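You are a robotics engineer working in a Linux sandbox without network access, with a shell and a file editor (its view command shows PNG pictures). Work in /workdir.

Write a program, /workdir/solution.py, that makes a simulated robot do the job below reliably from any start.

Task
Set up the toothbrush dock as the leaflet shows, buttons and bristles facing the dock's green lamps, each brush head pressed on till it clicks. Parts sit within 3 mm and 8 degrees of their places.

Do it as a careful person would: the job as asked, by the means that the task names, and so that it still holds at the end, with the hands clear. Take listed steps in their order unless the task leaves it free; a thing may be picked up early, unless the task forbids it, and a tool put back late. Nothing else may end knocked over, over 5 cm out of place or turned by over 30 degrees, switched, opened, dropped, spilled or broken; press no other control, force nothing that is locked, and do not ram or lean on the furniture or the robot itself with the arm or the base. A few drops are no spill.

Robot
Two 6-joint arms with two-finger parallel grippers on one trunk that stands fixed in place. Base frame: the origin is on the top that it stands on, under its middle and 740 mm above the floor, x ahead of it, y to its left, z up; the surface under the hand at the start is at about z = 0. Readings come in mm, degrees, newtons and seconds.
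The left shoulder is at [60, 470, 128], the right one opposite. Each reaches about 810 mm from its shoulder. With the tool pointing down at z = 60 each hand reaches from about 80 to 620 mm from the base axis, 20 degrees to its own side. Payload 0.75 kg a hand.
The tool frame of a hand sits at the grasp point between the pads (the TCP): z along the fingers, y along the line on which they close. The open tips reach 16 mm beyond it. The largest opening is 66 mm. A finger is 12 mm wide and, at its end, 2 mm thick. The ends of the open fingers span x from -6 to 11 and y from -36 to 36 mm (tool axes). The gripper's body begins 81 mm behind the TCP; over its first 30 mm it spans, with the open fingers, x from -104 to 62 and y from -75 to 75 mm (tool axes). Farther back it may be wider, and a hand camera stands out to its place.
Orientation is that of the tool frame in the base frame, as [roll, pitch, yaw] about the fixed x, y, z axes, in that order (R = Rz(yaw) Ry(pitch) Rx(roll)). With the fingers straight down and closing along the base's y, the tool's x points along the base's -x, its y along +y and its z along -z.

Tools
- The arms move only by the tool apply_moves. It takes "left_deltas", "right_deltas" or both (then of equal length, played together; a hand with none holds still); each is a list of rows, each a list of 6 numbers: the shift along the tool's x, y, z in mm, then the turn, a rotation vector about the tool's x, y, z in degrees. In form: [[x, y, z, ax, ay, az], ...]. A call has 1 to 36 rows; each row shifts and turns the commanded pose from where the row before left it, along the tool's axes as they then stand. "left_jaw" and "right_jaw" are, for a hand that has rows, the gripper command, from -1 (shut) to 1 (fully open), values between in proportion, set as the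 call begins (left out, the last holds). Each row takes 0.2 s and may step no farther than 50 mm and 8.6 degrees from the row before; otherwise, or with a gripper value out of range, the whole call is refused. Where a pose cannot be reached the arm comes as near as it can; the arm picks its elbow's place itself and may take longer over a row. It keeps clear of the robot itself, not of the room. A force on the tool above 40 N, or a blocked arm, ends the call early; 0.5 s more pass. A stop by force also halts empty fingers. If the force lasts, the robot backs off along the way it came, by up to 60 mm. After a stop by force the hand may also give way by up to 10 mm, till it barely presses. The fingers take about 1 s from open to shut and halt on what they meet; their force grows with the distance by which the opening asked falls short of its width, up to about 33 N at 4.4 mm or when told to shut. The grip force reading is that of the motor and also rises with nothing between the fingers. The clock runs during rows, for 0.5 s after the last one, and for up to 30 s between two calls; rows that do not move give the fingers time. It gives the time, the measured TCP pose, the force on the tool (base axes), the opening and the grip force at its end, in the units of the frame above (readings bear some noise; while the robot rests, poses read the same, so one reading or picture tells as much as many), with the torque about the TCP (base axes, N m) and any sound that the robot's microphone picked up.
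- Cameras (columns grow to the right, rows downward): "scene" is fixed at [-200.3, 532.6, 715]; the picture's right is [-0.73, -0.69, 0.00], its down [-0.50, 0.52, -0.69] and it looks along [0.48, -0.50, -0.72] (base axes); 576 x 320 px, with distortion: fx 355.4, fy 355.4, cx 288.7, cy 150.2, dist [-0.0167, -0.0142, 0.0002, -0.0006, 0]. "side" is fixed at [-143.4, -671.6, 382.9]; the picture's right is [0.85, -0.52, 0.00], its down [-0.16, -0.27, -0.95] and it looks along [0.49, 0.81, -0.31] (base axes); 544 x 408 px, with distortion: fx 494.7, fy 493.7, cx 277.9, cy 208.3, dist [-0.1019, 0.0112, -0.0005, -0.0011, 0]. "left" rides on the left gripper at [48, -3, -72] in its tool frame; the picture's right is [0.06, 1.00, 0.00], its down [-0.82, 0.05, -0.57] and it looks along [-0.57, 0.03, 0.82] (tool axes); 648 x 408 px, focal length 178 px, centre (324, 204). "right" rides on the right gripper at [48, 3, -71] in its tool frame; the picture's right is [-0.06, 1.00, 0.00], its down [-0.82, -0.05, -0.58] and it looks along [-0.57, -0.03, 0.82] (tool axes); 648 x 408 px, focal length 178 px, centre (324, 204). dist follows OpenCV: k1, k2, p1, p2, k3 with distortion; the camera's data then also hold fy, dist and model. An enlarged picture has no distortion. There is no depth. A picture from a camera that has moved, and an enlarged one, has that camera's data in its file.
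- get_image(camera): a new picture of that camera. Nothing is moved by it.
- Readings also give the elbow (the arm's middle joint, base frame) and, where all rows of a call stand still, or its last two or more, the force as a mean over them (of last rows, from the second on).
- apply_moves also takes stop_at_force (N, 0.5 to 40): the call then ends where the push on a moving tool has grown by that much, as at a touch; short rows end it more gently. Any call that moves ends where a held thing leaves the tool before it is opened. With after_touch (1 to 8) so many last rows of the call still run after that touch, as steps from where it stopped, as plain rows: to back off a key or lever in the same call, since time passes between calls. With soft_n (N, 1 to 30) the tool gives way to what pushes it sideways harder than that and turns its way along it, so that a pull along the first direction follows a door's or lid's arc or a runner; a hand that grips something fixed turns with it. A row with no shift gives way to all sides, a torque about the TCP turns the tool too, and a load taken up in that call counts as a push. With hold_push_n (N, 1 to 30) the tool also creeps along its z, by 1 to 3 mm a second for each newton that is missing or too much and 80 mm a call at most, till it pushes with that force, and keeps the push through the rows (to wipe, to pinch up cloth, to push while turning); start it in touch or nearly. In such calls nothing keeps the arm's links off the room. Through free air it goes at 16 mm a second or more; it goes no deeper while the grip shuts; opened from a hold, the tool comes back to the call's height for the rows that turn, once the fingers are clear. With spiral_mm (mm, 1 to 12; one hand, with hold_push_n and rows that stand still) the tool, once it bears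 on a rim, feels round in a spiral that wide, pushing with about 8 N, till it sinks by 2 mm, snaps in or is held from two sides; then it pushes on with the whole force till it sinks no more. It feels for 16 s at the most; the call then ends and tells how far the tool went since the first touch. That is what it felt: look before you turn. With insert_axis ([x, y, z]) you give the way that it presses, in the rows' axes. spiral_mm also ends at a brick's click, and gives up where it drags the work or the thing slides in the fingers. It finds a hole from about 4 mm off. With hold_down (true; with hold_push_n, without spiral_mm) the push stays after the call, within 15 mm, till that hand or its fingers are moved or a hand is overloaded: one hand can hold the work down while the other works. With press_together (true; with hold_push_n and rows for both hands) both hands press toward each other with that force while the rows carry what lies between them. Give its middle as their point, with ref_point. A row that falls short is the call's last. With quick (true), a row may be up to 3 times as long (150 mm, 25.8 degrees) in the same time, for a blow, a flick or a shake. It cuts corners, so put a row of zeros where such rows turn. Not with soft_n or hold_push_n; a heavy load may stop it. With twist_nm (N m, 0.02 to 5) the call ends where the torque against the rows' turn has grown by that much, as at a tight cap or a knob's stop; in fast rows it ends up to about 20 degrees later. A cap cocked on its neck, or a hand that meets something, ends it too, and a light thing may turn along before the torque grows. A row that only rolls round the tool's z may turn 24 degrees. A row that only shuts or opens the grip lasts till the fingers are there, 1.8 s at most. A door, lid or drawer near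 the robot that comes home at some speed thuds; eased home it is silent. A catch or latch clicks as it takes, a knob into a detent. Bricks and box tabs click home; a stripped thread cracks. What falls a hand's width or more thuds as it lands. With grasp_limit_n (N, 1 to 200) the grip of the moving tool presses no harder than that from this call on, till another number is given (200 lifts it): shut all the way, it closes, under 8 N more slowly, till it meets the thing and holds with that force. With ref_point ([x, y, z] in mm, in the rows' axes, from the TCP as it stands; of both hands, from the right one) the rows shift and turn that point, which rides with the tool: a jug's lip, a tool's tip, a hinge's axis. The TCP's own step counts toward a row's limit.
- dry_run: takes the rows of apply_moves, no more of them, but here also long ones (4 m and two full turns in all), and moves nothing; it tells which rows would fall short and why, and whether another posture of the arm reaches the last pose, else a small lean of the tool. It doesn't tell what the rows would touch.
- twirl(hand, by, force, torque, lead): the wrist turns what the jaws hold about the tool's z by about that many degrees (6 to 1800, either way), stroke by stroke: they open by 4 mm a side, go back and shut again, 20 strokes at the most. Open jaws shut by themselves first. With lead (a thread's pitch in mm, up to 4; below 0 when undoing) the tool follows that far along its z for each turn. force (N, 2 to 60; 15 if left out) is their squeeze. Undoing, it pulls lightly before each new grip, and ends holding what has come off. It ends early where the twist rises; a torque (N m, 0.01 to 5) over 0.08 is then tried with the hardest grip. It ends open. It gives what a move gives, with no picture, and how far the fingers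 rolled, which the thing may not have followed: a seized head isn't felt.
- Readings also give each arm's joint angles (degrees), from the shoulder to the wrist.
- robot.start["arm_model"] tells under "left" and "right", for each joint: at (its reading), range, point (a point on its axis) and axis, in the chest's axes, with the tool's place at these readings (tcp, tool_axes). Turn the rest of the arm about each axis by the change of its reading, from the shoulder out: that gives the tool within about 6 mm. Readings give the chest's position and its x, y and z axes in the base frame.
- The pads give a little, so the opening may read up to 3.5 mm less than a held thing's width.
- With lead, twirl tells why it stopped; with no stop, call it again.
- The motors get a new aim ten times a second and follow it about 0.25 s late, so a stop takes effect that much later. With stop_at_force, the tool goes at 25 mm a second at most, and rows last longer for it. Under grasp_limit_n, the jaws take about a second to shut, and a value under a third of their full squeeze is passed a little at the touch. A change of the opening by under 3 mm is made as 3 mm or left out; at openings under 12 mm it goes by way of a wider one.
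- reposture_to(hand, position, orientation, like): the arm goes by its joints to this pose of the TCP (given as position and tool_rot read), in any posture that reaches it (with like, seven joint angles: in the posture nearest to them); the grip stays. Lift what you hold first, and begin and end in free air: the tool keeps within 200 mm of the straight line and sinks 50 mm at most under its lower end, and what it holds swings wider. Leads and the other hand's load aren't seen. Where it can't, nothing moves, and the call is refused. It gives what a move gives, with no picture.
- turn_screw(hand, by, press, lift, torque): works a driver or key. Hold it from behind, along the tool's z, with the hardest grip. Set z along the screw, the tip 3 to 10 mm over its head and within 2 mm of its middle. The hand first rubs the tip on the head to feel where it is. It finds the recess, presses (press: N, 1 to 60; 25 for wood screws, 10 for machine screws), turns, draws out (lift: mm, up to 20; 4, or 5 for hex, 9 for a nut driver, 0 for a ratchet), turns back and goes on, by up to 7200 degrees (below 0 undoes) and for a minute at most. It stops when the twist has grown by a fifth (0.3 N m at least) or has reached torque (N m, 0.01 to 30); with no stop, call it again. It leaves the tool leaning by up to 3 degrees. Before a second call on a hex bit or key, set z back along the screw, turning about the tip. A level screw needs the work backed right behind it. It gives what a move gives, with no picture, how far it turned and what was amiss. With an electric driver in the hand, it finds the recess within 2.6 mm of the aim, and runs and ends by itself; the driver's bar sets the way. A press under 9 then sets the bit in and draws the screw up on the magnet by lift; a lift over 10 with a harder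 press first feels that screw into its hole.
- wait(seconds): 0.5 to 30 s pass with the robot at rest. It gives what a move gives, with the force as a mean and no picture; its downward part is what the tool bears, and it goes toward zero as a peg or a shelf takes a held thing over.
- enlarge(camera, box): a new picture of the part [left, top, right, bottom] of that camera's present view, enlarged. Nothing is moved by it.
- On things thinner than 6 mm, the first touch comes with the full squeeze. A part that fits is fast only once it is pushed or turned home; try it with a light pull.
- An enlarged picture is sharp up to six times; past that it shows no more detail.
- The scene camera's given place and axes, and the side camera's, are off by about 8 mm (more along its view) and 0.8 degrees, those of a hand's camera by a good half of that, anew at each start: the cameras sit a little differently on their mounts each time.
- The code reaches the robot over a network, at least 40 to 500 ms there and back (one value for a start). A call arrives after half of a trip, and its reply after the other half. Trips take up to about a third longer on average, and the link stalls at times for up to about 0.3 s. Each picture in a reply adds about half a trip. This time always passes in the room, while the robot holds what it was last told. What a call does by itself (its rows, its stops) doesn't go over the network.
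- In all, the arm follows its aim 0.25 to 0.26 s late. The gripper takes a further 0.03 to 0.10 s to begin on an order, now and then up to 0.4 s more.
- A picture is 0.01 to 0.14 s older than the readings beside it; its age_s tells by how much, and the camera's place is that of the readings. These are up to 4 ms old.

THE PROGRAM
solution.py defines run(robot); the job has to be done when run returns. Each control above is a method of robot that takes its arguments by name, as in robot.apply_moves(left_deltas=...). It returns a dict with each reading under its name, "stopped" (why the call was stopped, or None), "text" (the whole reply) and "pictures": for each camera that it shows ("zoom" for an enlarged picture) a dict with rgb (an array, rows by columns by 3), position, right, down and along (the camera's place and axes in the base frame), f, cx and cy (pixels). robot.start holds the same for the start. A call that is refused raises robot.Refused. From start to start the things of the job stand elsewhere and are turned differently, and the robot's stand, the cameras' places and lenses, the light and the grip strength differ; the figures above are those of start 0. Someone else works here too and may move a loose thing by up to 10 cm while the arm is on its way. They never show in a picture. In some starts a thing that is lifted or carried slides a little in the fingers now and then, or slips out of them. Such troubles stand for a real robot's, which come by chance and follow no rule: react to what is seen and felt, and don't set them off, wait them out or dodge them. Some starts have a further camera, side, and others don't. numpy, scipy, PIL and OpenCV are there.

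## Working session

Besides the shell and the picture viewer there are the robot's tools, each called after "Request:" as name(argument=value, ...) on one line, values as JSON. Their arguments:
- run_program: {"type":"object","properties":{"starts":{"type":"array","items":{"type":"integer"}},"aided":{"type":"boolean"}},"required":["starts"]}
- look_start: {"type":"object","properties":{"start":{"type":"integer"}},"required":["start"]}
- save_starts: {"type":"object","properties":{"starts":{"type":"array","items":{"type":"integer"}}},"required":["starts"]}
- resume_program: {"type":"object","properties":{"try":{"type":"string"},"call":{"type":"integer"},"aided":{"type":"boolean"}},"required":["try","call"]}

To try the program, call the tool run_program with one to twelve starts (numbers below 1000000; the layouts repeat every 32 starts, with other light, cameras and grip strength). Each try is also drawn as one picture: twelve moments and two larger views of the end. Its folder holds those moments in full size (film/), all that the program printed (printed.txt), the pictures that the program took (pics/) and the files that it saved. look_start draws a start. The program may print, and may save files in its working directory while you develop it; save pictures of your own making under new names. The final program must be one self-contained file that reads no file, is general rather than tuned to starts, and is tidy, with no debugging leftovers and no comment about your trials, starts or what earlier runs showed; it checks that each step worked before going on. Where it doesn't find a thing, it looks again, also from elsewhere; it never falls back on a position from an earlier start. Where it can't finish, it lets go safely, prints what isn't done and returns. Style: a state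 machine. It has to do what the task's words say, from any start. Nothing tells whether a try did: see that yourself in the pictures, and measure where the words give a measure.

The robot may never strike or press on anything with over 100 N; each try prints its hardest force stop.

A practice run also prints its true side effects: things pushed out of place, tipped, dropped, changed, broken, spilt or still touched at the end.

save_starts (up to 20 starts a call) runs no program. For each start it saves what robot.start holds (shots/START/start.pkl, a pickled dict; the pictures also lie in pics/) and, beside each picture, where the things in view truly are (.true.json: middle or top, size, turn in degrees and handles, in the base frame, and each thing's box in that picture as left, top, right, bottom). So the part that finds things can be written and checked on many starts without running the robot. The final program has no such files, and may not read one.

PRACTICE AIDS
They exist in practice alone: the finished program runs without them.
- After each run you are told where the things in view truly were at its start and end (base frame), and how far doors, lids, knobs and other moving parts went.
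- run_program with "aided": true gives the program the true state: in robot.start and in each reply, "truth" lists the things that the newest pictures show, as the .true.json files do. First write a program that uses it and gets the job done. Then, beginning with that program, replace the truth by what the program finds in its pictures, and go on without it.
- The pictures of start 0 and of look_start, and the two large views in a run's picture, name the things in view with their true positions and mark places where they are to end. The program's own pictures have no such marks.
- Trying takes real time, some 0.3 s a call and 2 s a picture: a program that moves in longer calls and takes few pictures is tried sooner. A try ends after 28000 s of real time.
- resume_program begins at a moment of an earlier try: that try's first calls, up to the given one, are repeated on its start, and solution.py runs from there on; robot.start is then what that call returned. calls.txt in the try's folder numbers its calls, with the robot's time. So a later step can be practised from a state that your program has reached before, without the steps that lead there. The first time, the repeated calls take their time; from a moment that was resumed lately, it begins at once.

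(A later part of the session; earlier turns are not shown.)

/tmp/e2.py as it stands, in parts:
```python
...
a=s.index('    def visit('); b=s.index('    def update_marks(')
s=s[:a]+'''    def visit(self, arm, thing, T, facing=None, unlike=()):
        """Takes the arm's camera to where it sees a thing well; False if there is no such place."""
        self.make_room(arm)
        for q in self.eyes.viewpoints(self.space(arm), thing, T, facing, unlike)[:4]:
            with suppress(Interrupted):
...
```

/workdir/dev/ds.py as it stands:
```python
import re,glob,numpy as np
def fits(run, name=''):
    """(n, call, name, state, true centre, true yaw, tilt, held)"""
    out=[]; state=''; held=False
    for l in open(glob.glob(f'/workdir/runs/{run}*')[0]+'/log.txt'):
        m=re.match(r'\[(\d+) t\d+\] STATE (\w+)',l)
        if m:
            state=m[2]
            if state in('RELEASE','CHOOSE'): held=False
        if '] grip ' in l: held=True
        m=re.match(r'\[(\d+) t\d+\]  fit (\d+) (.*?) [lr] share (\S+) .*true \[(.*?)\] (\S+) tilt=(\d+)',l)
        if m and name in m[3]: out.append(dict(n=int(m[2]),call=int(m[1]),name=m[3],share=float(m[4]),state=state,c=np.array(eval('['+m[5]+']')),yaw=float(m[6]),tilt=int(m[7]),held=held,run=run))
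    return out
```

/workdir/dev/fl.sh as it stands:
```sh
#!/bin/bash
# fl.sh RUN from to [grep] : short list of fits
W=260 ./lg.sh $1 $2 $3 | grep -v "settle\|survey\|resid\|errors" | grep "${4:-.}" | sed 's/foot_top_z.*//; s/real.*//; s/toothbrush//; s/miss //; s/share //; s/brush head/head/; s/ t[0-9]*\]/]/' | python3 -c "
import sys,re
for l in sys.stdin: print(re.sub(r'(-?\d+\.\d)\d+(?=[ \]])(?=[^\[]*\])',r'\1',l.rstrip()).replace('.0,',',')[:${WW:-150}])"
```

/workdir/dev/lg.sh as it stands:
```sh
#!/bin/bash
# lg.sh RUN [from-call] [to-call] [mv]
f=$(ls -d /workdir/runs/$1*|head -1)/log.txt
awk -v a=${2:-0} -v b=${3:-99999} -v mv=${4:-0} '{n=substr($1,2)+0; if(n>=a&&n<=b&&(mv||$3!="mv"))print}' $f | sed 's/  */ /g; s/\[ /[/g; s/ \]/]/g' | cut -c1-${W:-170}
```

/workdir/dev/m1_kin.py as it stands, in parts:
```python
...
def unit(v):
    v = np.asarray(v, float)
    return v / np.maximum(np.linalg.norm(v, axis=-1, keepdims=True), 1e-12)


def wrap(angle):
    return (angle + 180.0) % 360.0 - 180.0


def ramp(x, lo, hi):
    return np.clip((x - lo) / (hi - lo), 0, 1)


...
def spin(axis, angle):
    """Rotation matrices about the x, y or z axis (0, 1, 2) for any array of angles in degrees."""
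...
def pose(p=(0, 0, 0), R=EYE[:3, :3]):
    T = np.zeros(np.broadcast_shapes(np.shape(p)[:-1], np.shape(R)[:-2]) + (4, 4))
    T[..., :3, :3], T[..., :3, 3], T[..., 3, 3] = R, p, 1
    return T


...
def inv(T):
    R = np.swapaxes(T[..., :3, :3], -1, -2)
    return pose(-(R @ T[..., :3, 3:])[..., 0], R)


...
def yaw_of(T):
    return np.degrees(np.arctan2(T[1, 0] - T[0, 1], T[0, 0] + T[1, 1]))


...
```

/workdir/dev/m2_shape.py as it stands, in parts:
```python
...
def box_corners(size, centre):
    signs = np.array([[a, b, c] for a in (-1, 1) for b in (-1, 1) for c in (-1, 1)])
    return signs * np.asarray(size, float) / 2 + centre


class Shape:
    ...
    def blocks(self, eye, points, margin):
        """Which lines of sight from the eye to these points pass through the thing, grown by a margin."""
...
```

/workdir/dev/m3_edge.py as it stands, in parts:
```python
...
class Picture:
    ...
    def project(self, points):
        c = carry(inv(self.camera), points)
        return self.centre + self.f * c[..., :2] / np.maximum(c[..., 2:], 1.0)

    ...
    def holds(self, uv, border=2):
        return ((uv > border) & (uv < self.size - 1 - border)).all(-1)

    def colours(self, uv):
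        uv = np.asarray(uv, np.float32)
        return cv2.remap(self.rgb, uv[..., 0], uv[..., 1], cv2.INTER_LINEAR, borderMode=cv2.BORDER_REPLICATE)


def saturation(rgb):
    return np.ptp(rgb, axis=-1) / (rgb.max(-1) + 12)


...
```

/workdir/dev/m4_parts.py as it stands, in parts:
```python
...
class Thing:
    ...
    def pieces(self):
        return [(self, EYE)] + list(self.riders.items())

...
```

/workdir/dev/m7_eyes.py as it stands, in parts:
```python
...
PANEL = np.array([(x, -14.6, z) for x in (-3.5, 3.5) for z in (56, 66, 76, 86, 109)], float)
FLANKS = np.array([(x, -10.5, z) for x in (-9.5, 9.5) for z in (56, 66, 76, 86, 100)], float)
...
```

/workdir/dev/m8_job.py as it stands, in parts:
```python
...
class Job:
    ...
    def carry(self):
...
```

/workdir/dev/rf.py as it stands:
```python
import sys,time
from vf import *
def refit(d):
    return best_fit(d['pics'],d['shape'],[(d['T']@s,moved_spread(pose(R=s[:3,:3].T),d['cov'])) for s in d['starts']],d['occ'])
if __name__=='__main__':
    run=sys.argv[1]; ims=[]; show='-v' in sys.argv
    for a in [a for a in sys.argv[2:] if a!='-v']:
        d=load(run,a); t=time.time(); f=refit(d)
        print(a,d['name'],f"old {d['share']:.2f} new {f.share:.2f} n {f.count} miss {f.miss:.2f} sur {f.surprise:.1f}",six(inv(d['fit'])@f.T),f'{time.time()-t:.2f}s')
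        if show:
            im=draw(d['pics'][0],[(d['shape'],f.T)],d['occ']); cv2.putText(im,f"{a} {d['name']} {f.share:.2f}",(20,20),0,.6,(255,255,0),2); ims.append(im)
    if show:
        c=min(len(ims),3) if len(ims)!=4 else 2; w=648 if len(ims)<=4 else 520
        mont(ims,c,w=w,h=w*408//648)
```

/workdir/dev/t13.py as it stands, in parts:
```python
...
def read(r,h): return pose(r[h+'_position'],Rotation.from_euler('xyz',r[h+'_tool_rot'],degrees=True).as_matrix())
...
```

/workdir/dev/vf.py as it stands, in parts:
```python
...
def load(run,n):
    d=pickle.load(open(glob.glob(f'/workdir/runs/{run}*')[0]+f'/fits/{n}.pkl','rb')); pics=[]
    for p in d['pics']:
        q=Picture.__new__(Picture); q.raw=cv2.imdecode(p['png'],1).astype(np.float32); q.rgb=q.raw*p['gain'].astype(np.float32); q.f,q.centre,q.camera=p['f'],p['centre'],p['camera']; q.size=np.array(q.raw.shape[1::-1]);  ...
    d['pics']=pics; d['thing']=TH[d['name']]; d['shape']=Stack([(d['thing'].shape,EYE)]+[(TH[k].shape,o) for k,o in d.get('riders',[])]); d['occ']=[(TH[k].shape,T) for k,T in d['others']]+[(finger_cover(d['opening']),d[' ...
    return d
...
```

View /tmp/a.png

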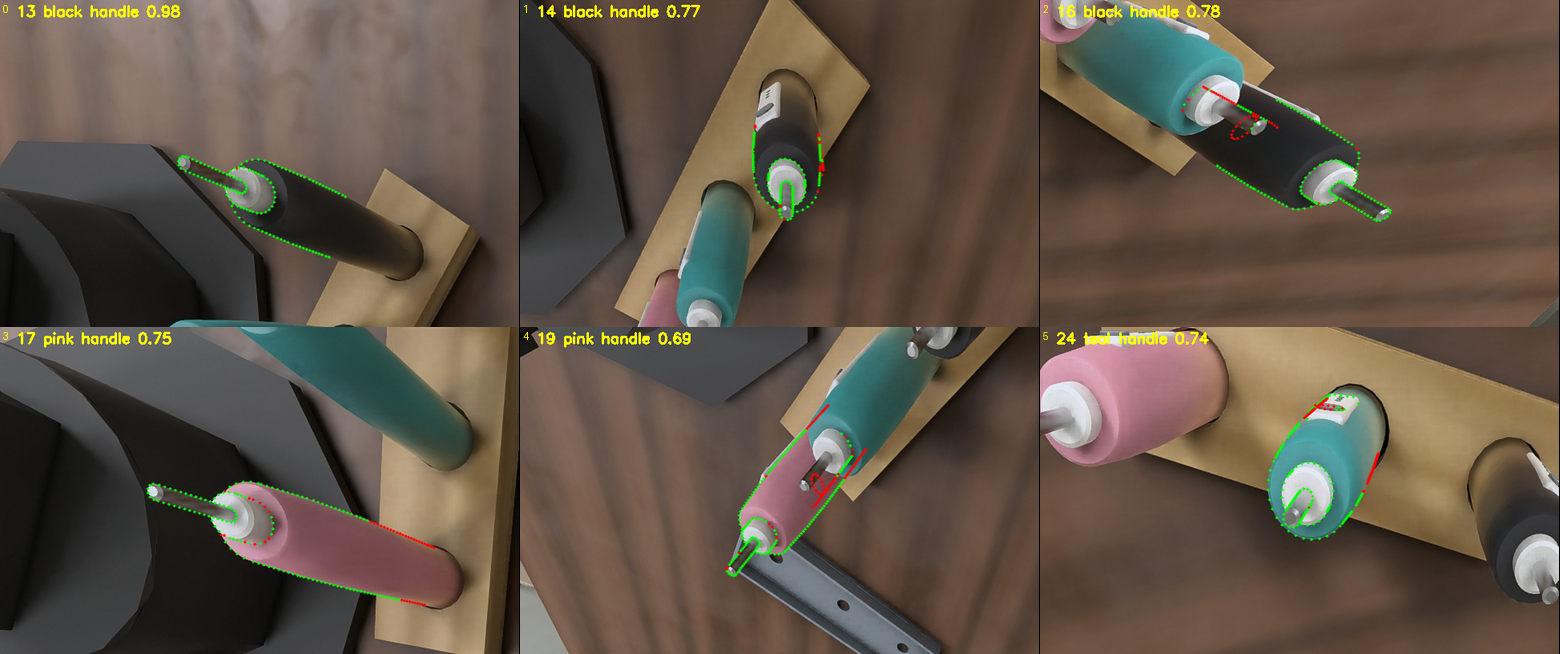

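```bash
cd /workdir/dev; cat > t25.py <<'E'
from rf import *
from ds import fits
import pickle
TURNS=pose(R=spin(2,np.arange(0.0,360,4)))
def votes(pic,T,others):
    eye,poses=pic.camera[:3,3],T@TURNS
    points=carry(poses,np.vstack([PANEL,FLANKS]))
    uv=pic.project(points); seen=pic.holds(uv)
    for shape,place in others:
        seen&=~shape.cover.blocks(carry(inv(place),eye),carry(inv(place),points.reshape(-1,3)),2.5).reshape(seen.shape)
    rgb=pic.colours(uv)
    white=ramp(saturation(rgb),0.2,0.1)*ramp(rgb.min(-1),60,100)*seen
    n=len(PANEL)
    facing=-(poses[:,:3,1]*unit(eye-points[:,:n].mean(1))).sum(1)
    sight=seen[:,:n].mean(1)*ramp(facing,0.04,0.12)
    score=(white[:,:n].mean(1)-0.6*white[:,n:].mean(1))*ramp(facing,0.04,0.12)
    return gaussian_filter1d(score,2,mode='wrap'),sight,facing
if __name__=='__main__':
  R=[]
  for run in [f'022_start{k}' for k in (0,4,5,7)]+[f'023_start{k}' for k in (1,2,5,6,8,9)]:
    last=None
    for f in fits(run,'handle'):
        if 'block' in f['name'] or f['call']==last or f['tilt']>3 or f['share']<0.5 or f['state']=='SURVEY': continue
        last=f['call']; d=load(run,f['n']); T=d['fit']@pose(R=spin(2,wrap(f['yaw']-yaw_of(d['fit']))))
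        s,sight,facing=votes(d['pics'][0],T,d['occ']); k=s.argmax()
        R.append((run,f['n'],f['name'],f['state'],f['held'],s.max(),wrap(4.*k),s[0],sight[0],facing[0],s[8:-7].max()))
  pickle.dump(R,open('/tmp/R.pkl','wb'))
E
python3 t25.py; python3 - <<'E'
import pickle,numpy as np
R=pickle.load(open('/tmp/R.pkl','rb')); A=np.array([r[5:] for r in R]); print(len(R))
vis=A[:,3]>0.7
print('visible',vis.sum(),'score at truth pct',np.percentile(A[vis,2],[0,1,5,25,50,90]).round(2))
print('argmax err',np.percentile(abs(A[vis,1]),[50,75,90,97,100]))
print('best wrong score pct',np.percentile(A[:,5],[50,90,97,99,100]).round(2))
for r in R:
    if r[8]>0.7 and r[7]<0.35 or r[5]>0.25 and abs(r[6])>14: print(*[round(x,2) if isinstance(x,(float,np.floating)) else x for x in r])
E
```

```text
575
visible 282 score at truth pct [0.29 0.31 0.42 0.56 0.64 0.82]
argmax err [ 0.    4.    4.   10.28 44.  ]
best wrong score pct [0.13 0.36 0.43 0.46 0.52]
022_start0 49 black handle CHECK False 0.45 -44.0 0.31 0.84 0.11 0.45
022_start0 67 pink handle CHECK False 0.27 80.0 0.21 0.36 0.07 0.27
022_start0 197 pink handle VERIFY False 0.3 44.0 0.0 0.0 -0.18 0.3
022_start0 213 black handle PICK False 0.41 -20.0 0.31 0.72 0.1 0.38
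022_start0 225 teal handle PICK False 0.3 -152.0 0.0 0.0 -0.43 0.3
022_start0 238 teal handle PICK False 0.32 -164.0 0.0 0.0 -0.38 0.32
022_start0 242 teal handle CHECK False 0.32 -164.0 0.0 0.0 -0.39 0.32
022_start0 268 pink handle VERIFY False 0.27 40.0 0.0 0.0 -0.18 0.27
022_start4 250 black handle VERIFY False 0.29 40.0 0.0 0.0 -0.08 0.29
022_start7 53 black handle CHECK False 0.38 52.0 0.0 0.0 -0.18 0.38
022_start7 54 black handle CHECK False 0.42 -32.0 0.0 0.0 -0.14 0.42
022_start7 58 black handle CHECK False 0.4 48.0 0.0 0.0 -0.18 0.4
022_start7 61 pink handle PICK False 0.35 4.0 0.32 0.81 0.1 0.03
022_start7 78 pink handle CHECK False 0.34 48.0 0.0 0.0 -0.19 0.34
022_start7 113 teal handle ALIGN True 0.32 -180.0 0.0 0.0 -0.39 0.32
022_start7 129 teal handle CHECK False 0.34 -16.0 0.07 0.0 -0.01 0.2
022_start7 168 black handle ALIGN True 0.34 -88.0 0.0 0.0 -0.06 0.34
022_start7 171 black handle ALIGN True 0.44 -96.0 0.0 0.0 -0.07 0.44
022_start7 173 black handle CHECK False 0.51 -88.0 0.0 0.0 -0.05 0.51
022_start7 218 black handle ALIGN True 0.44 -88.0 0.0 0.0 -0.05 0.44
022_start7 221 black handle ALIGN True 0.45 -88.0 0.0 0.0 -0.06 0.45
022_start7 224 black handle ALIGN True 0.49 -88.0 0.0 0.0 -0.05 0.49
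022_start7 230 black handle CHECK False 0.36 -84.0 0.0 0.0 -0.03 0.36
023_start1 52 black handle CHECK False 0.39 -40.0 0.38 1.0 0.13 0.39
023_start1 65 pink handle CHECK False 0.29 32.0 0.26 0.49 0.08 0.29
023_start1 94 black handle CHECK False 0.39 -176.0 0.0 0.0 -0.27 0.39
023_start2 147 black handle ALIGN True 0.27 96.0 0.0 0.0 -0.05 0.27
023_start2 150 black handle ALIGN True 0.42 100.0 0.0 0.0 -0.07 0.42
023_start2 154 black handle CHECK False 0.28 100.0 0.0 0.0 -0.07 0.28
023_start5 93 black handle ALIGN True 0.33 -16.0 0.11 0.0 0.04 0.3
023_start5 98 black handle CHECK False 0.42 -16.0 0.17 0.1 0.05 0.29
023_start5 141 black handle ALIGN True 0.52 92.0 0.0 0.0 -0.09 0.52
023_start5 144 black handle ALIGN True 0.4 88.0 0.0 0.0 -0.11 0.4
023_start5 147 black handle ALIGN True 0.47 88.0 0.0 0.0 -0.11 0.47
023_start5 150 black handle ALIGN True 0.44 88.0 0.0 0.0 -0.11 0.44
023_start5 156 black handle CHECK False 0.52 88.0 0.0 0.0 -0.08 0.52
023_start8 86 black handle ALIGN True 0.3 60.0 0.0 0.0 0.01 0.3
023_start8 128 black handle ALIGN True 0.44 84.0 0.0 0.0 -0.06 0.44
023_start8 131 black handle ALIGN True 0.37 88.0 0.0 0.0 -0.07 0.37
023_start8 134 black handle ALIGN True 0.36 88.0 0.0 0.0 -0.07 0.36
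023_start8 137 black handle ALIGN True 0.37 88.0 0.0 0.0 -0.07 0.37
023_start8 141 black handle CHECK False 0.44 88.0 0.0 0.0 -0.07 0.44
023_start9 50 black handle ALIGN True 0.32 156.0 0.0 0.0 -0.28 0.32
023_start9 52 black handle ALIGN True 0.4 144.0 0.0 0.0 -0.29 0.4
023_start9 57 black handle ALIGN True 0.43 148.0 0.0 0.0 -0.28 0.43
023_start9 60 black handle ALIGN True 0.43 148.0 0.0 0.0 -0.28 0.43
023_start9 63 black handle CHECK False 0.43 144.0 0.0 0.0 -0.17 0.43
023_start9 65 black handle PICK False 0.32 124.0 0.0 0.0 -0.06 0.32
023_start9 69 black handle CHECK False 0.39 28.0 0.25 0.52 0.08 0.38
023_start9 71 black handle PICK False 0.36 32.0 0.06 0.04 0.04 0.36
023_start9 74 black handle PICK True 0.53 12.0 0.31 0.71 0.1 0.38
023_start9 81 black handle ALIGN True 0.48 12.0 0.33 0.72 0.1 0.38
023_start9 84 black handle ALIGN True 0.44 88.0 0.3 0.66 0.1 0.44
023_start9 87 black handle CHECK False 0.39 80.0 0.13 0.27 0.06 0.39
023_start9 135 black handle ALIGN True 0.37 -52.0 0.0 0.0 -0.14 0.37
023_start9 138 black handle ALIGN True 0.43 -52.0 0.0 0.0 -0.16 0.43
023_start9 140 black handle CHECK False 0.41 -56.0 0.0 0.0 -0.14 0.41
023_start9 181 teal handle ALIGN True 0.36 -92.0 0.0 0.0 -0.07 0.36
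023_start9 184 teal handle ALIGN True 0.26 -28.0 0.0 0.0 -0.07 0.26
023_start9 187 teal handle CHECK False 0.33 -92.0 0.0 0.0 -0.06 0.33
023_start9 194 black handle ALIGN True 0.42 120.0 0.0 0.0 -0.1 0.42
023_start9 280 black handle PICK False 0.26 -20.0 0.25 0.5 0.44 0.12
023_start9 296 black handle ALIGN True 0.36 -20.0 0.3 0.73 0.1 0.27
023_start9 300 black handle ALIGN True 0.4 -20.0 0.29 0.73 0.1 0.25
023_start9 304 black handle PICK False 0.33 120.0 0.0 0.0 -0.56 0.33
023_start9 305 black handle PICK False 0.38 116.0 0.0 0.0 -0.81 0.38
023_start9 306 black handle PICK False 0.36 120.0 0.0 0.0 -0.8 0.36
023_start9 308 black handle CHECK False 0.28 120.0 0.0 0.0 -0.55 0.28
023_start9 313 pink handle PICK True 0.3 -132.0 0.0 0.0 -0.74 0.3
```

```bash
cd /workdir/dev; cat > /tmp/v.py <<'E'
from vf import *
ims=[]
for run,n in (('022_start7',173),('023_start5',141),('023_start9',63),('022_start0',49),('023_start1',52),('023_start9',84),('022_start0',238),('022_start7',61),('022_start7',53)):
    d=load(run,n); p=d['pics'][0]
    uv=p.project(carry(d['fit'],box_corners((30,30,110),(0,0,90)))); c=np.clip(uv,0,p.size).mean(0); h=110
    im=cv2.getRectSubPix(np.clip(p.rgb,0,255).astype(np.uint8),(int(h*3.2),h*2),tuple(c)); im=cv2.resize(im,(528,330)); cv2.putText(im,f"{run} {n}",(10,20),0,.6,(255,255,0),2); ims.append(im[...,::-1])
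cv2.imwrite('/tmp/a.png',np.vstack([np.hstack(ims[k:k+3]) for k in (0,3,6)]))
E
PYTHONPATH=. python3 /tmp/v.py
```

```text
Traceback (most recent call last):
  File "/tmp/v.py", line 1, in <module>
    from vf import *
  File "/workdir/dev/vf.py", line 2, in <module>
    from dbg import *
  File "/workdir/dev/dbg.py", line 1, in <module>
    from m3_edge import *
  File "/workdir/dev/m3_edge.py", line 1, in <module>
    from m2_shape import *  # BUILD-DROP
    ^^^^^^^^^^^^^^^^^^^^^^
  File "/workdir/dev/m2_shape.py", line 1, in <module>
    from m1_kin import *  # BUILD-DROP
    ^^^^^^^^^^^^^^^^^^^^
  File "/workdir/dev/m1_kin.py", line 2, in <module>
    import cv2  # BUILD-TOP
    ^^^^^^^^^^
ModuleNotFoundError: No module named 'cv2'
```

```bash
cd /workdir/dev; echo $PYTHONPATH; cp /tmp/v.py v1.py; python3 v1.py && echo ok
```

```text
ok
```

View /tmp/a.png

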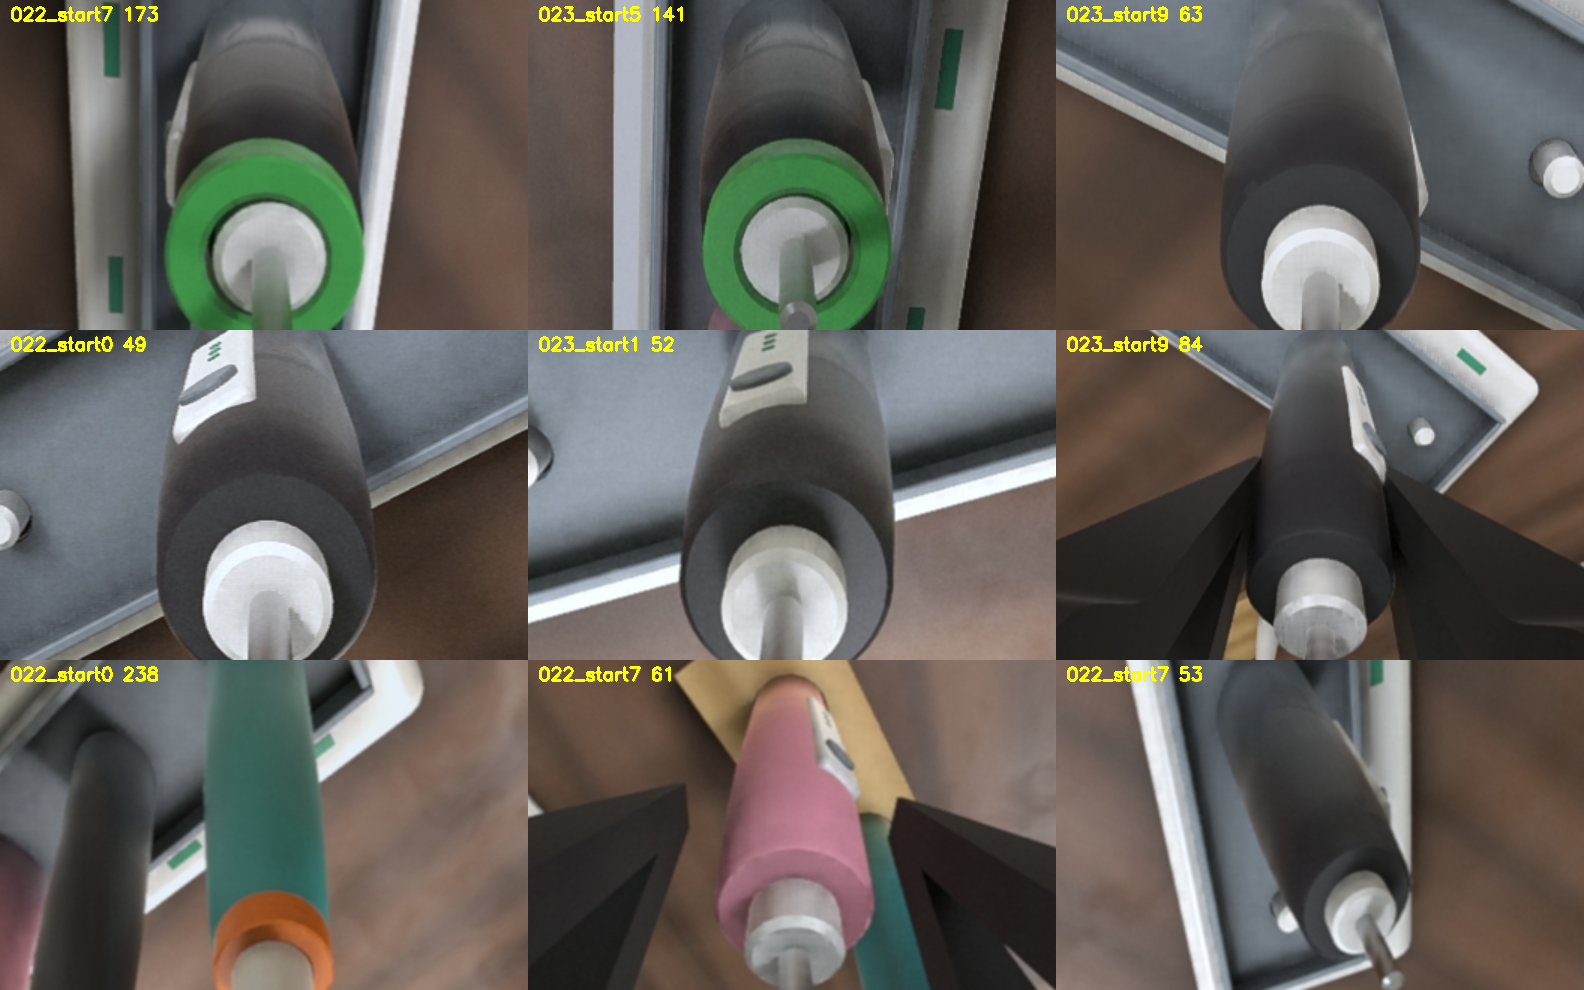

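```bash
cd /workdir/dev; cat > t25.py <<'E'
from rf import *
from ds import fits
import pickle
TURNS=pose(R=spin(2,np.arange(0.0,360,3)))
ROWS=[(s,z) for s in (-1,1) for z in (58,66,74,82,90,108)]
PANEL=np.array([(3.5*s,-14.6,z) for s,z in ROWS]); FLANKS=np.array([(8.8*s,-10.8,z) for s,z in ROWS])
def votes(pic,T,others):
    eye,poses=pic.camera[:3,3],T@TURNS
    points=np.stack([carry(poses,PANEL),carry(poses,FLANKS)])
    uv=pic.project(points)
    outward=np.stack([np.broadcast_to(-poses[:,None,:3,1],points[0].shape),unit(FLANKS*(1,1,0))@poses[:,:3,:3].transpose(0,2,1)])
    facing=(outward*unit(eye-points)).sum(-1)
    seen=pic.holds(uv)&(facing>0.05)
    for shape,place in others:
        seen&=~shape.cover.blocks(carry(inv(place),eye),carry(inv(place),points.reshape(-1,3)),2.5).reshape(seen.shape)
    seen=seen.all(0)
    a,b=pic.colours(uv[0]),pic.colours(uv[1])
    white=ramp(saturation(a),0.24,0.12)*ramp(a.min(-1),55,95)
    edge=np.maximum(ramp(np.log((a.min(-1)+5)/(b.min(-1)+5)),0.15,0.45),ramp(saturation(b)-saturation(a),0.08,0.2))
    score=(white*edge*seen).sum(1)/np.maximum(seen.sum(1),6)
    return gaussian_filter1d(score,1.5,mode='wrap'),np.minimum(seen.sum(1)/6,1),facing[0].mean(1)
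if __name__=='__main__':
  R=[]
  for run in [f'022_start{k}' for k in (0,4,5,7)]+[f'023_start{k}' for k in (1,2,5,6,8,9)]:
    last=None
    for f in fits(run,'handle'):
        if 'block' in f['name'] or f['call']==last or f['tilt']>3 or f['share']<0.5 or f['state']=='SURVEY': continue
        last=f['call']; d=load(run,f['n']); T=d['fit']@pose(R=spin(2,wrap(f['yaw']-yaw_of(d['fit']))))
        s,sight,facing=votes(d['pics'][0],T,d['occ']+[(k,T@o) for k,o in d['shape'].pieces[1:]]); k=s.argmax()
        R.append((run,f['n'],f['name'],f['state'],f['held'],s.max(),wrap(3.*k),s[0],sight[0],facing[0],s[11:-10].max(),sight[k]))
  A=np.array([r[5:] for r in R]); print(len(R))
  vis=A[:,3]>0.9
  print('visible',vis.sum(),'score at truth pct',np.percentile(A[vis,2],[0,1,5,25,50,90]).round(2))
  print('argmax err',np.percentile(abs(A[vis,1]),[50,75,90,97,100]))
  print('best wrong score pct',np.percentile(A[:,5],[50,90,97,99,100]).round(2))
  for r in R:
    if r[8]>0.9 and r[7]<0.45 or r[5]>0.3 and abs(r[6])>14: print(*[round(x,2) if isinstance(x,(float,np.floating)) else x for x in r])
E
python3 t25.py | head -50
```

```text
575
visible 327 score at truth pct [0.44 0.47 0.6  0.86 0.95 0.99]
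argmax err [ 3.  3.  6.  6. 72.]
best wrong score pct [0.09 0.35 0.49 0.58 0.85]
022_start0 187 black handle VERIFY False 0.38 93.0 0.0 0.0 -0.7 0.38 1.0
022_start0 196 pink handle VERIFY False 0.49 75.0 0.0 0.0 -0.34 0.49 1.0
022_start0 201 pink handle VERIFY False 0.55 72.0 0.0 0.0 -0.33 0.55 1.0
022_start0 218 black handle CHECK False 0.4 99.0 0.0 0.0 -0.71 0.4 0.83
022_start0 225 teal handle PICK False 0.38 81.0 0.0 0.0 -0.44 0.38 1.0
022_start0 226 teal handle PICK False 0.54 75.0 0.0 0.0 -0.64 0.54 1.0
022_start0 227 teal handle PICK False 0.55 78.0 0.0 0.0 -0.64 0.55 1.0
022_start0 229 teal handle CHECK False 0.47 81.0 0.0 0.0 -0.44 0.47 1.0
022_start0 238 teal handle PICK False 0.38 -153.0 0.0 0.0 -0.39 0.38 1.0
022_start0 239 teal handle PICK False 0.59 66.0 0.0 0.0 -0.58 0.59 1.0
022_start0 240 teal handle PICK False 0.57 66.0 0.0 0.0 -0.57 0.57 1.0
022_start0 242 teal handle CHECK False 0.44 -153.0 0.0 0.0 -0.39 0.44 1.0
022_start0 259 black handle VERIFY False 0.35 99.0 0.0 0.0 -0.72 0.35 0.83
022_start0 267 pink handle VERIFY False 0.44 72.0 0.0 0.0 -0.34 0.44 1.0
022_start0 272 pink handle VERIFY False 0.43 72.0 0.0 0.0 -0.34 0.43 1.0
022_start5 66 pink handle CHECK False 0.5 -6.0 0.45 1.0 0.1 0.22 1.0
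022_start7 53 black handle CHECK False 0.5 -180.0 0.0 0.0 -0.19 0.5 1.0
022_start7 54 black handle CHECK False 0.55 -24.0 0.0 0.0 -0.14 0.37 1.0
022_start7 58 black handle CHECK False 0.54 -180.0 0.0 0.0 -0.18 0.54 1.0
022_start7 79 pink handle CHECK False 0.45 -15.0 0.01 0.0 -0.03 0.01 1.0
022_start7 101 teal handle CHECK False 0.3 39.0 0.0 0.0 -0.22 0.3 0.83
022_start7 104 teal handle CHECK False 0.5 -48.0 0.0 0.0 -0.38 0.5 1.0
022_start7 128 teal handle CHECK False 0.33 -177.0 0.0 0.0 -0.22 0.33 1.0
022_start7 147 teal handle CHECK False 0.45 -48.0 0.0 0.0 -0.38 0.45 1.0
023_start1 65 pink handle CHECK False 0.44 -3.0 0.44 1.0 0.08 0.22 1.0
023_start1 180 pink handle ALIGN True 0.35 39.0 0.24 0.83 0.06 0.35 1.0
023_start1 183 pink handle ALIGN True 0.31 39.0 0.25 0.83 0.05 0.31 1.0
023_start5 202 teal handle VERIFY False 0.68 -72.0 0.64 1.0 0.29 0.68 1.0
023_start6 242 teal handle VERIFY False 0.55 -15.0 0.01 0.0 0.01 0.08 1.0
023_start8 141 black handle CHECK False 0.3 93.0 0.0 0.0 -0.07 0.3 1.0
023_start9 60 black handle ALIGN True 0.47 60.0 0.0 0.0 -0.28 0.47 1.0
023_start9 91 pink handle PICK True 0.35 -15.0 0.01 0.0 -0.02 0.0 1.0
023_start9 304 black handle PICK False 0.85 -114.0 0.0 0.0 -0.56 0.85 1.0
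023_start9 305 black handle PICK False 0.41 108.0 0.0 0.0 -0.81 0.41 1.0
023_start9 306 black handle PICK False 0.37 108.0 0.0 0.0 -0.81 0.37 1.0
023_start9 308 black handle CHECK False 0.78 114.0 0.0 0.0 -0.56 0.78 1.0
023_start9 310 pink handle PICK False 0.3 -129.0 0.0 0.0 -0.51 0.3 1.0
023_start9 311 pink handle PICK False 0.33 -123.0 0.0 0.0 -0.74 0.33 1.0
023_start9 313 pink handle PICK True 0.38 -123.0 0.0 0.0 -0.74 0.38 0.83
```

```bash
cd /workdir/dev; python3 - <<'E'
s=open('t25.py').read()
s=s.replace("""    seen=seen.all(0)
""","""    seen=seen.all(0)
    e=unit(carry(inv(poses),eye[None])[...,:2]-PANEL[:,:2])
    seen&=np.abs(PANEL[:,0]*e[...,1]-PANEL[:,1]*e[...,0])<12
""").replace("np.maximum(seen.sum(1),6)","np.maximum(seen.sum(1),8)")
open('t25.py','w').write(s)
E
python3 t25.py | head -40
```

```text
575
visible 306 score at truth pct [0.24 0.32 0.45 0.64 0.74 0.96]
argmax err [3. 3. 3. 6. 6.]
best wrong score pct [0.04 0.18 0.24 0.3  0.36]
022_start0 67 pink handle CHECK False 0.53 6.0 0.36 1.0 0.07 0.11 1.0
022_start0 163 pink handle CHECK False 0.45 -6.0 0.4 1.0 0.19 0.1 1.0
022_start5 60 pink handle ALIGN True 0.39 3.0 0.36 1.0 0.14 0.08 1.0
022_start5 63 pink handle ALIGN True 0.41 3.0 0.37 1.0 0.14 0.07 1.0
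022_start5 66 pink handle CHECK False 0.32 0.0 0.32 1.0 0.1 0.22 1.0
022_start7 64 pink handle ALIGN True 0.4 3.0 0.39 1.0 0.11 0.08 1.0
022_start7 67 pink handle ALIGN True 0.44 3.0 0.43 1.0 0.11 0.07 1.0
022_start7 70 pink handle ALIGN True 0.46 3.0 0.44 1.0 0.11 0.07 1.0
022_start7 73 pink handle ALIGN True 0.4 3.0 0.32 1.0 0.11 0.07 1.0
022_start7 76 pink handle CHECK False 0.37 3.0 0.35 1.0 0.07 0.17 1.0
023_start1 59 pink handle ALIGN True 0.44 0.0 0.44 1.0 0.14 0.11 1.0
023_start1 65 pink handle CHECK False 0.32 0.0 0.32 1.0 0.08 0.22 1.0
023_start5 63 pink handle ALIGN True 0.35 6.0 0.24 1.0 0.13 0.12 1.0
023_start5 66 pink handle ALIGN True 0.34 6.0 0.27 1.0 0.13 0.1 1.0
023_start5 69 pink handle CHECK False 0.31 3.0 0.29 1.0 0.09 0.16 1.0
023_start6 101 teal handle PICK True 0.58 6.0 0.45 1.0 0.14 0.02 1.0
023_start8 141 black handle CHECK False 0.3 93.0 0.0 0.0 -0.07 0.3 1.0
023_start9 304 black handle PICK False 0.36 -126.0 0.0 0.0 -0.56 0.36 1.0
023_start9 308 black handle CHECK False 0.35 129.0 0.0 0.0 -0.56 0.35 1.0
```

```bash
cd /workdir/dev; WW=185 ./fl.sh 023_start9 600 616 | grep -v "^\[.*mv"; echo; WW=185 ./fl.sh 023_start9 700 735 | head -50
```

```text
[600] fit 279 dock l 1.00 n 169 0.17 sur 1.0 f 598 moved [-1.2 -2.4 -0.5 0.2 -0.0 0.0] true [280, 88, 21.0] -163 tilt=0
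[600] judge teal handle [0.4 -0.1 -0.1 -0.3 -0.1 0.3] True 0.19
[600] STATE CHOOSE
[600] PLAN black handle left cost 25.0 lean 41 q [-51. -2. 117. -37. 32. 50.] spot None
[600] STATE PICK black handle
[602] fit 280 black handle l 0.91 n 173 0.44 sur 1.1 f 415 moved [2.0 0.0 0.3 0.0 -0.1 -2.5] true [281, 83, 116.0] 178 tilt=0
[605] fit 281 black handle l 0.93 n 177 0.46 sur 0.7 f 216 moved [-0.6 -0.2 0.2 -0.3 -0.0 -0.1] true [281, 83, 116.0] 178 tilt=0
[605] grasp off [2.4 -0.4 1.1 -0.1 0.2 -0.5]
[607] fit 282 black handle l 0.91 n 171 0.46 sur 0.7 f 215 moved [-0.2 0.1 0.3 -0.2 -0.0 0.0] true [281, 83, 116.0] 178 tilt=0
[607] grasp off [2.3 0.3 1.7 0.1 0.4 -0.1]
[610] fit 283 black handle l 0.92 n 174 0.44 sur 0.6 f 217 moved [0.2 0.1 0.3 -0.2 -0.0 -0.0] true [281, 83, 116.0] 178 tilt=0
[610] grasp off [0.7 0.5 0.2 0.1 0.4 -0.]
[611] fit 284 dock l 1.00 n 8 0.06 sur 0.3 f 247 moved [0.5 0.2 -0.0 -0. -0.0 -0.0] true [280, 88, 21.0] -163 tilt=0
[611] fit 285 dock l 0.97 n 29 0.11 sur 1.7 f 247 moved [2.1 10.5 0.1 0.0 -0.0 0.1] true [280, 88, 21.0] -163 tilt=0
[612] grip 24.9 26.5
[614] fit 286 black handle l 0.90 n 158 0.51 sur 1.1 f 210 moved [-0.6 2.5 -0.3 1.3 0.3 -0.0] true [280, 85, 168.0] 178 tilt=1
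[614] fit 287 black handle l 0.91 n 161 0.53 sur 0.3 f 210 moved [-0.7 2.9 -0.2 1.6 0.3 -0.1] true [280, 85, 168.0] 178 tilt=1
[614] STATE CARRY black handle
[614] INTERRUPTED the part can't be placed as it is held
[614] STATE RECOVER black handle
[615] STATE PUT_ASIDE black handle
[615] STATE CARRY black handle
[616] STATE SET_DOWN black handle

[704] fit 320 pink handle l 0.81 n 222 0.39 sur 1.8 f 247 moved [0.4 0.1 0.1 -0.9 0.3 0.1] true [411, 277, 88.0] -51 tilt=1
[704] grasp off [-5.8 0.3 -6.7 0.4 -2.3 -0.0]
[709] fit 321 pink handle l 0.80 n 225 0.39 sur 1.2 f 249 moved [-0.1 0.0 -0.0 -0.7 0.1 0.] true [411, 278, 88.0] -51 tilt=1
[709] grasp off [-10.2 -0.5 -7.6 0.3 -1.6 -0.1]
[710] grip 23.8 26.5
[712] fit 322 pink handle l 0.78 n 213 0.44 sur 0.3 f 241 moved [-0.1 0.0 -0.2 -0.0 0.0 0.0] true [414, 275, 177.0] -51 tilt=4
[712] fit 323 pink handle l 0.76 n 210 0.42 sur 0.2 f 241 moved [-0.1 0.1 -0.2 -0.0 0.0 0.1] true [414, 275, 177.0] -51 tilt=4
[712] STATE CARRY pink handle
[713] STATE ALIGN pink handle
[713] peek [34, 0, 0, 1, 4, 44, 91, 85, 66, 0, 0, 16, 28, 70, 131, 117, 96] 14
[715] fit 324 pink handle l 0.69 n 190 0.46 sur 0.5 f 242 moved [0.0 -0.3 -0. 0.0 -0.0 0.3] true [366, 143, 216.0] -127 tilt=7
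[715] fit 325 pink handle l 0.70 n 191 0.43 sur 0.8 f 242 moved [0.0 -0.3 0.0 0.0 -0.0 2.5] true [366, 143, 216.0] -127 tilt=7
[716] fit 326 dock l 1.00 n 90 0.30 sur 0.9 f 600 moved [0.2 0.7 0.3 0.4 -0.0 0.0] true [280, 88, 21.0] -163 tilt=0
[722] fit 327 pink handle l 0.69 n 190 0.45 sur 0.3 f 241 moved [0.1 -0.0 -0.0 -0.0 -0.0 0.3] true [339, 101, 139.0] -127 tilt=1
[722] fit 328 pink handle l 0.72 n 199 0.51 sur 1.6 f 241 moved [0.1 -0.0 -0.0 -0.0 -0.0 5.] true [339, 101, 139.0] -127 tilt=1
[722] align 0 [-0.3 1.0 5.0 0.3 -0.0 0.1]
[727] fit 329 pink handle l 0.69 n 189 0.44 sur 0.3 f 241 moved [0.0 -0.0 0.0 -0.0 -0.0 0.3] true [339, 101, 133.0] -127 tilt=1
[727] fit 330 pink handle l 0.72 n 196 0.48 sur 1.5 f 241 moved [0.0 -0.0 0. -0.0 -0.0 4.6] true [339, 101, 133.0] -127 tilt=1
[727] align 1 [-0.3 0.0 -0.8 -0.0 -0.1 0.3]
[727] STATE INSERT pink handle
[728] insert 7.5 10.85 [0.3 2.7 5.8] [-0.1 0.1 0.4 0.1 -0.4 0.3]
[729] insert -2.5 -0.15 [-0.2 1.3 5.2] [-0.2 -0.0 0.5 0.1 -0.4 0.2]
[729] STATE RELEASE pink handle
[732] TEXT heard: thud
[732] STATE CHECK pink handle
[733] fit 331 pink handle l 0.04 n 10 0.46 sur 1.0 f 513 moved [-0.2 -1.4 -0.2 0.6 -0.4 -0.1] true [304, -86, 14.0] 136 tilt=90
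[733] fit 332 pink handle l 0.04 n 9 0.30 sur 0.5 f 513 moved [-1.7 -1.0 -0.0 -0.3 0.1 -0.2] true [304, -86, 14.0] 136 tilt=90
[734] fit 333 pink handle l 0.06 n 14 0.51 sur 0.8 f 513 moved [-0.7 -4.2 -0.0 0. -0.4 0.4] true [305, -87, 14.0] 136 tilt=90
[734] fit 334 pink handle l 0.07 n 15 0.68 sur 1.0 f 513 moved [-8.1 -4.7 1.9 0.0 1.8 1.1] true [305, -87, 14.0] 136 tilt=90
[734] LOST pink handle
[734] STATE RECOVER pink handle
[735] STATE SURVEY pink handle
[735] BUG Traceback (most recent call last):
[735] STATE RECOVER pink handle
```

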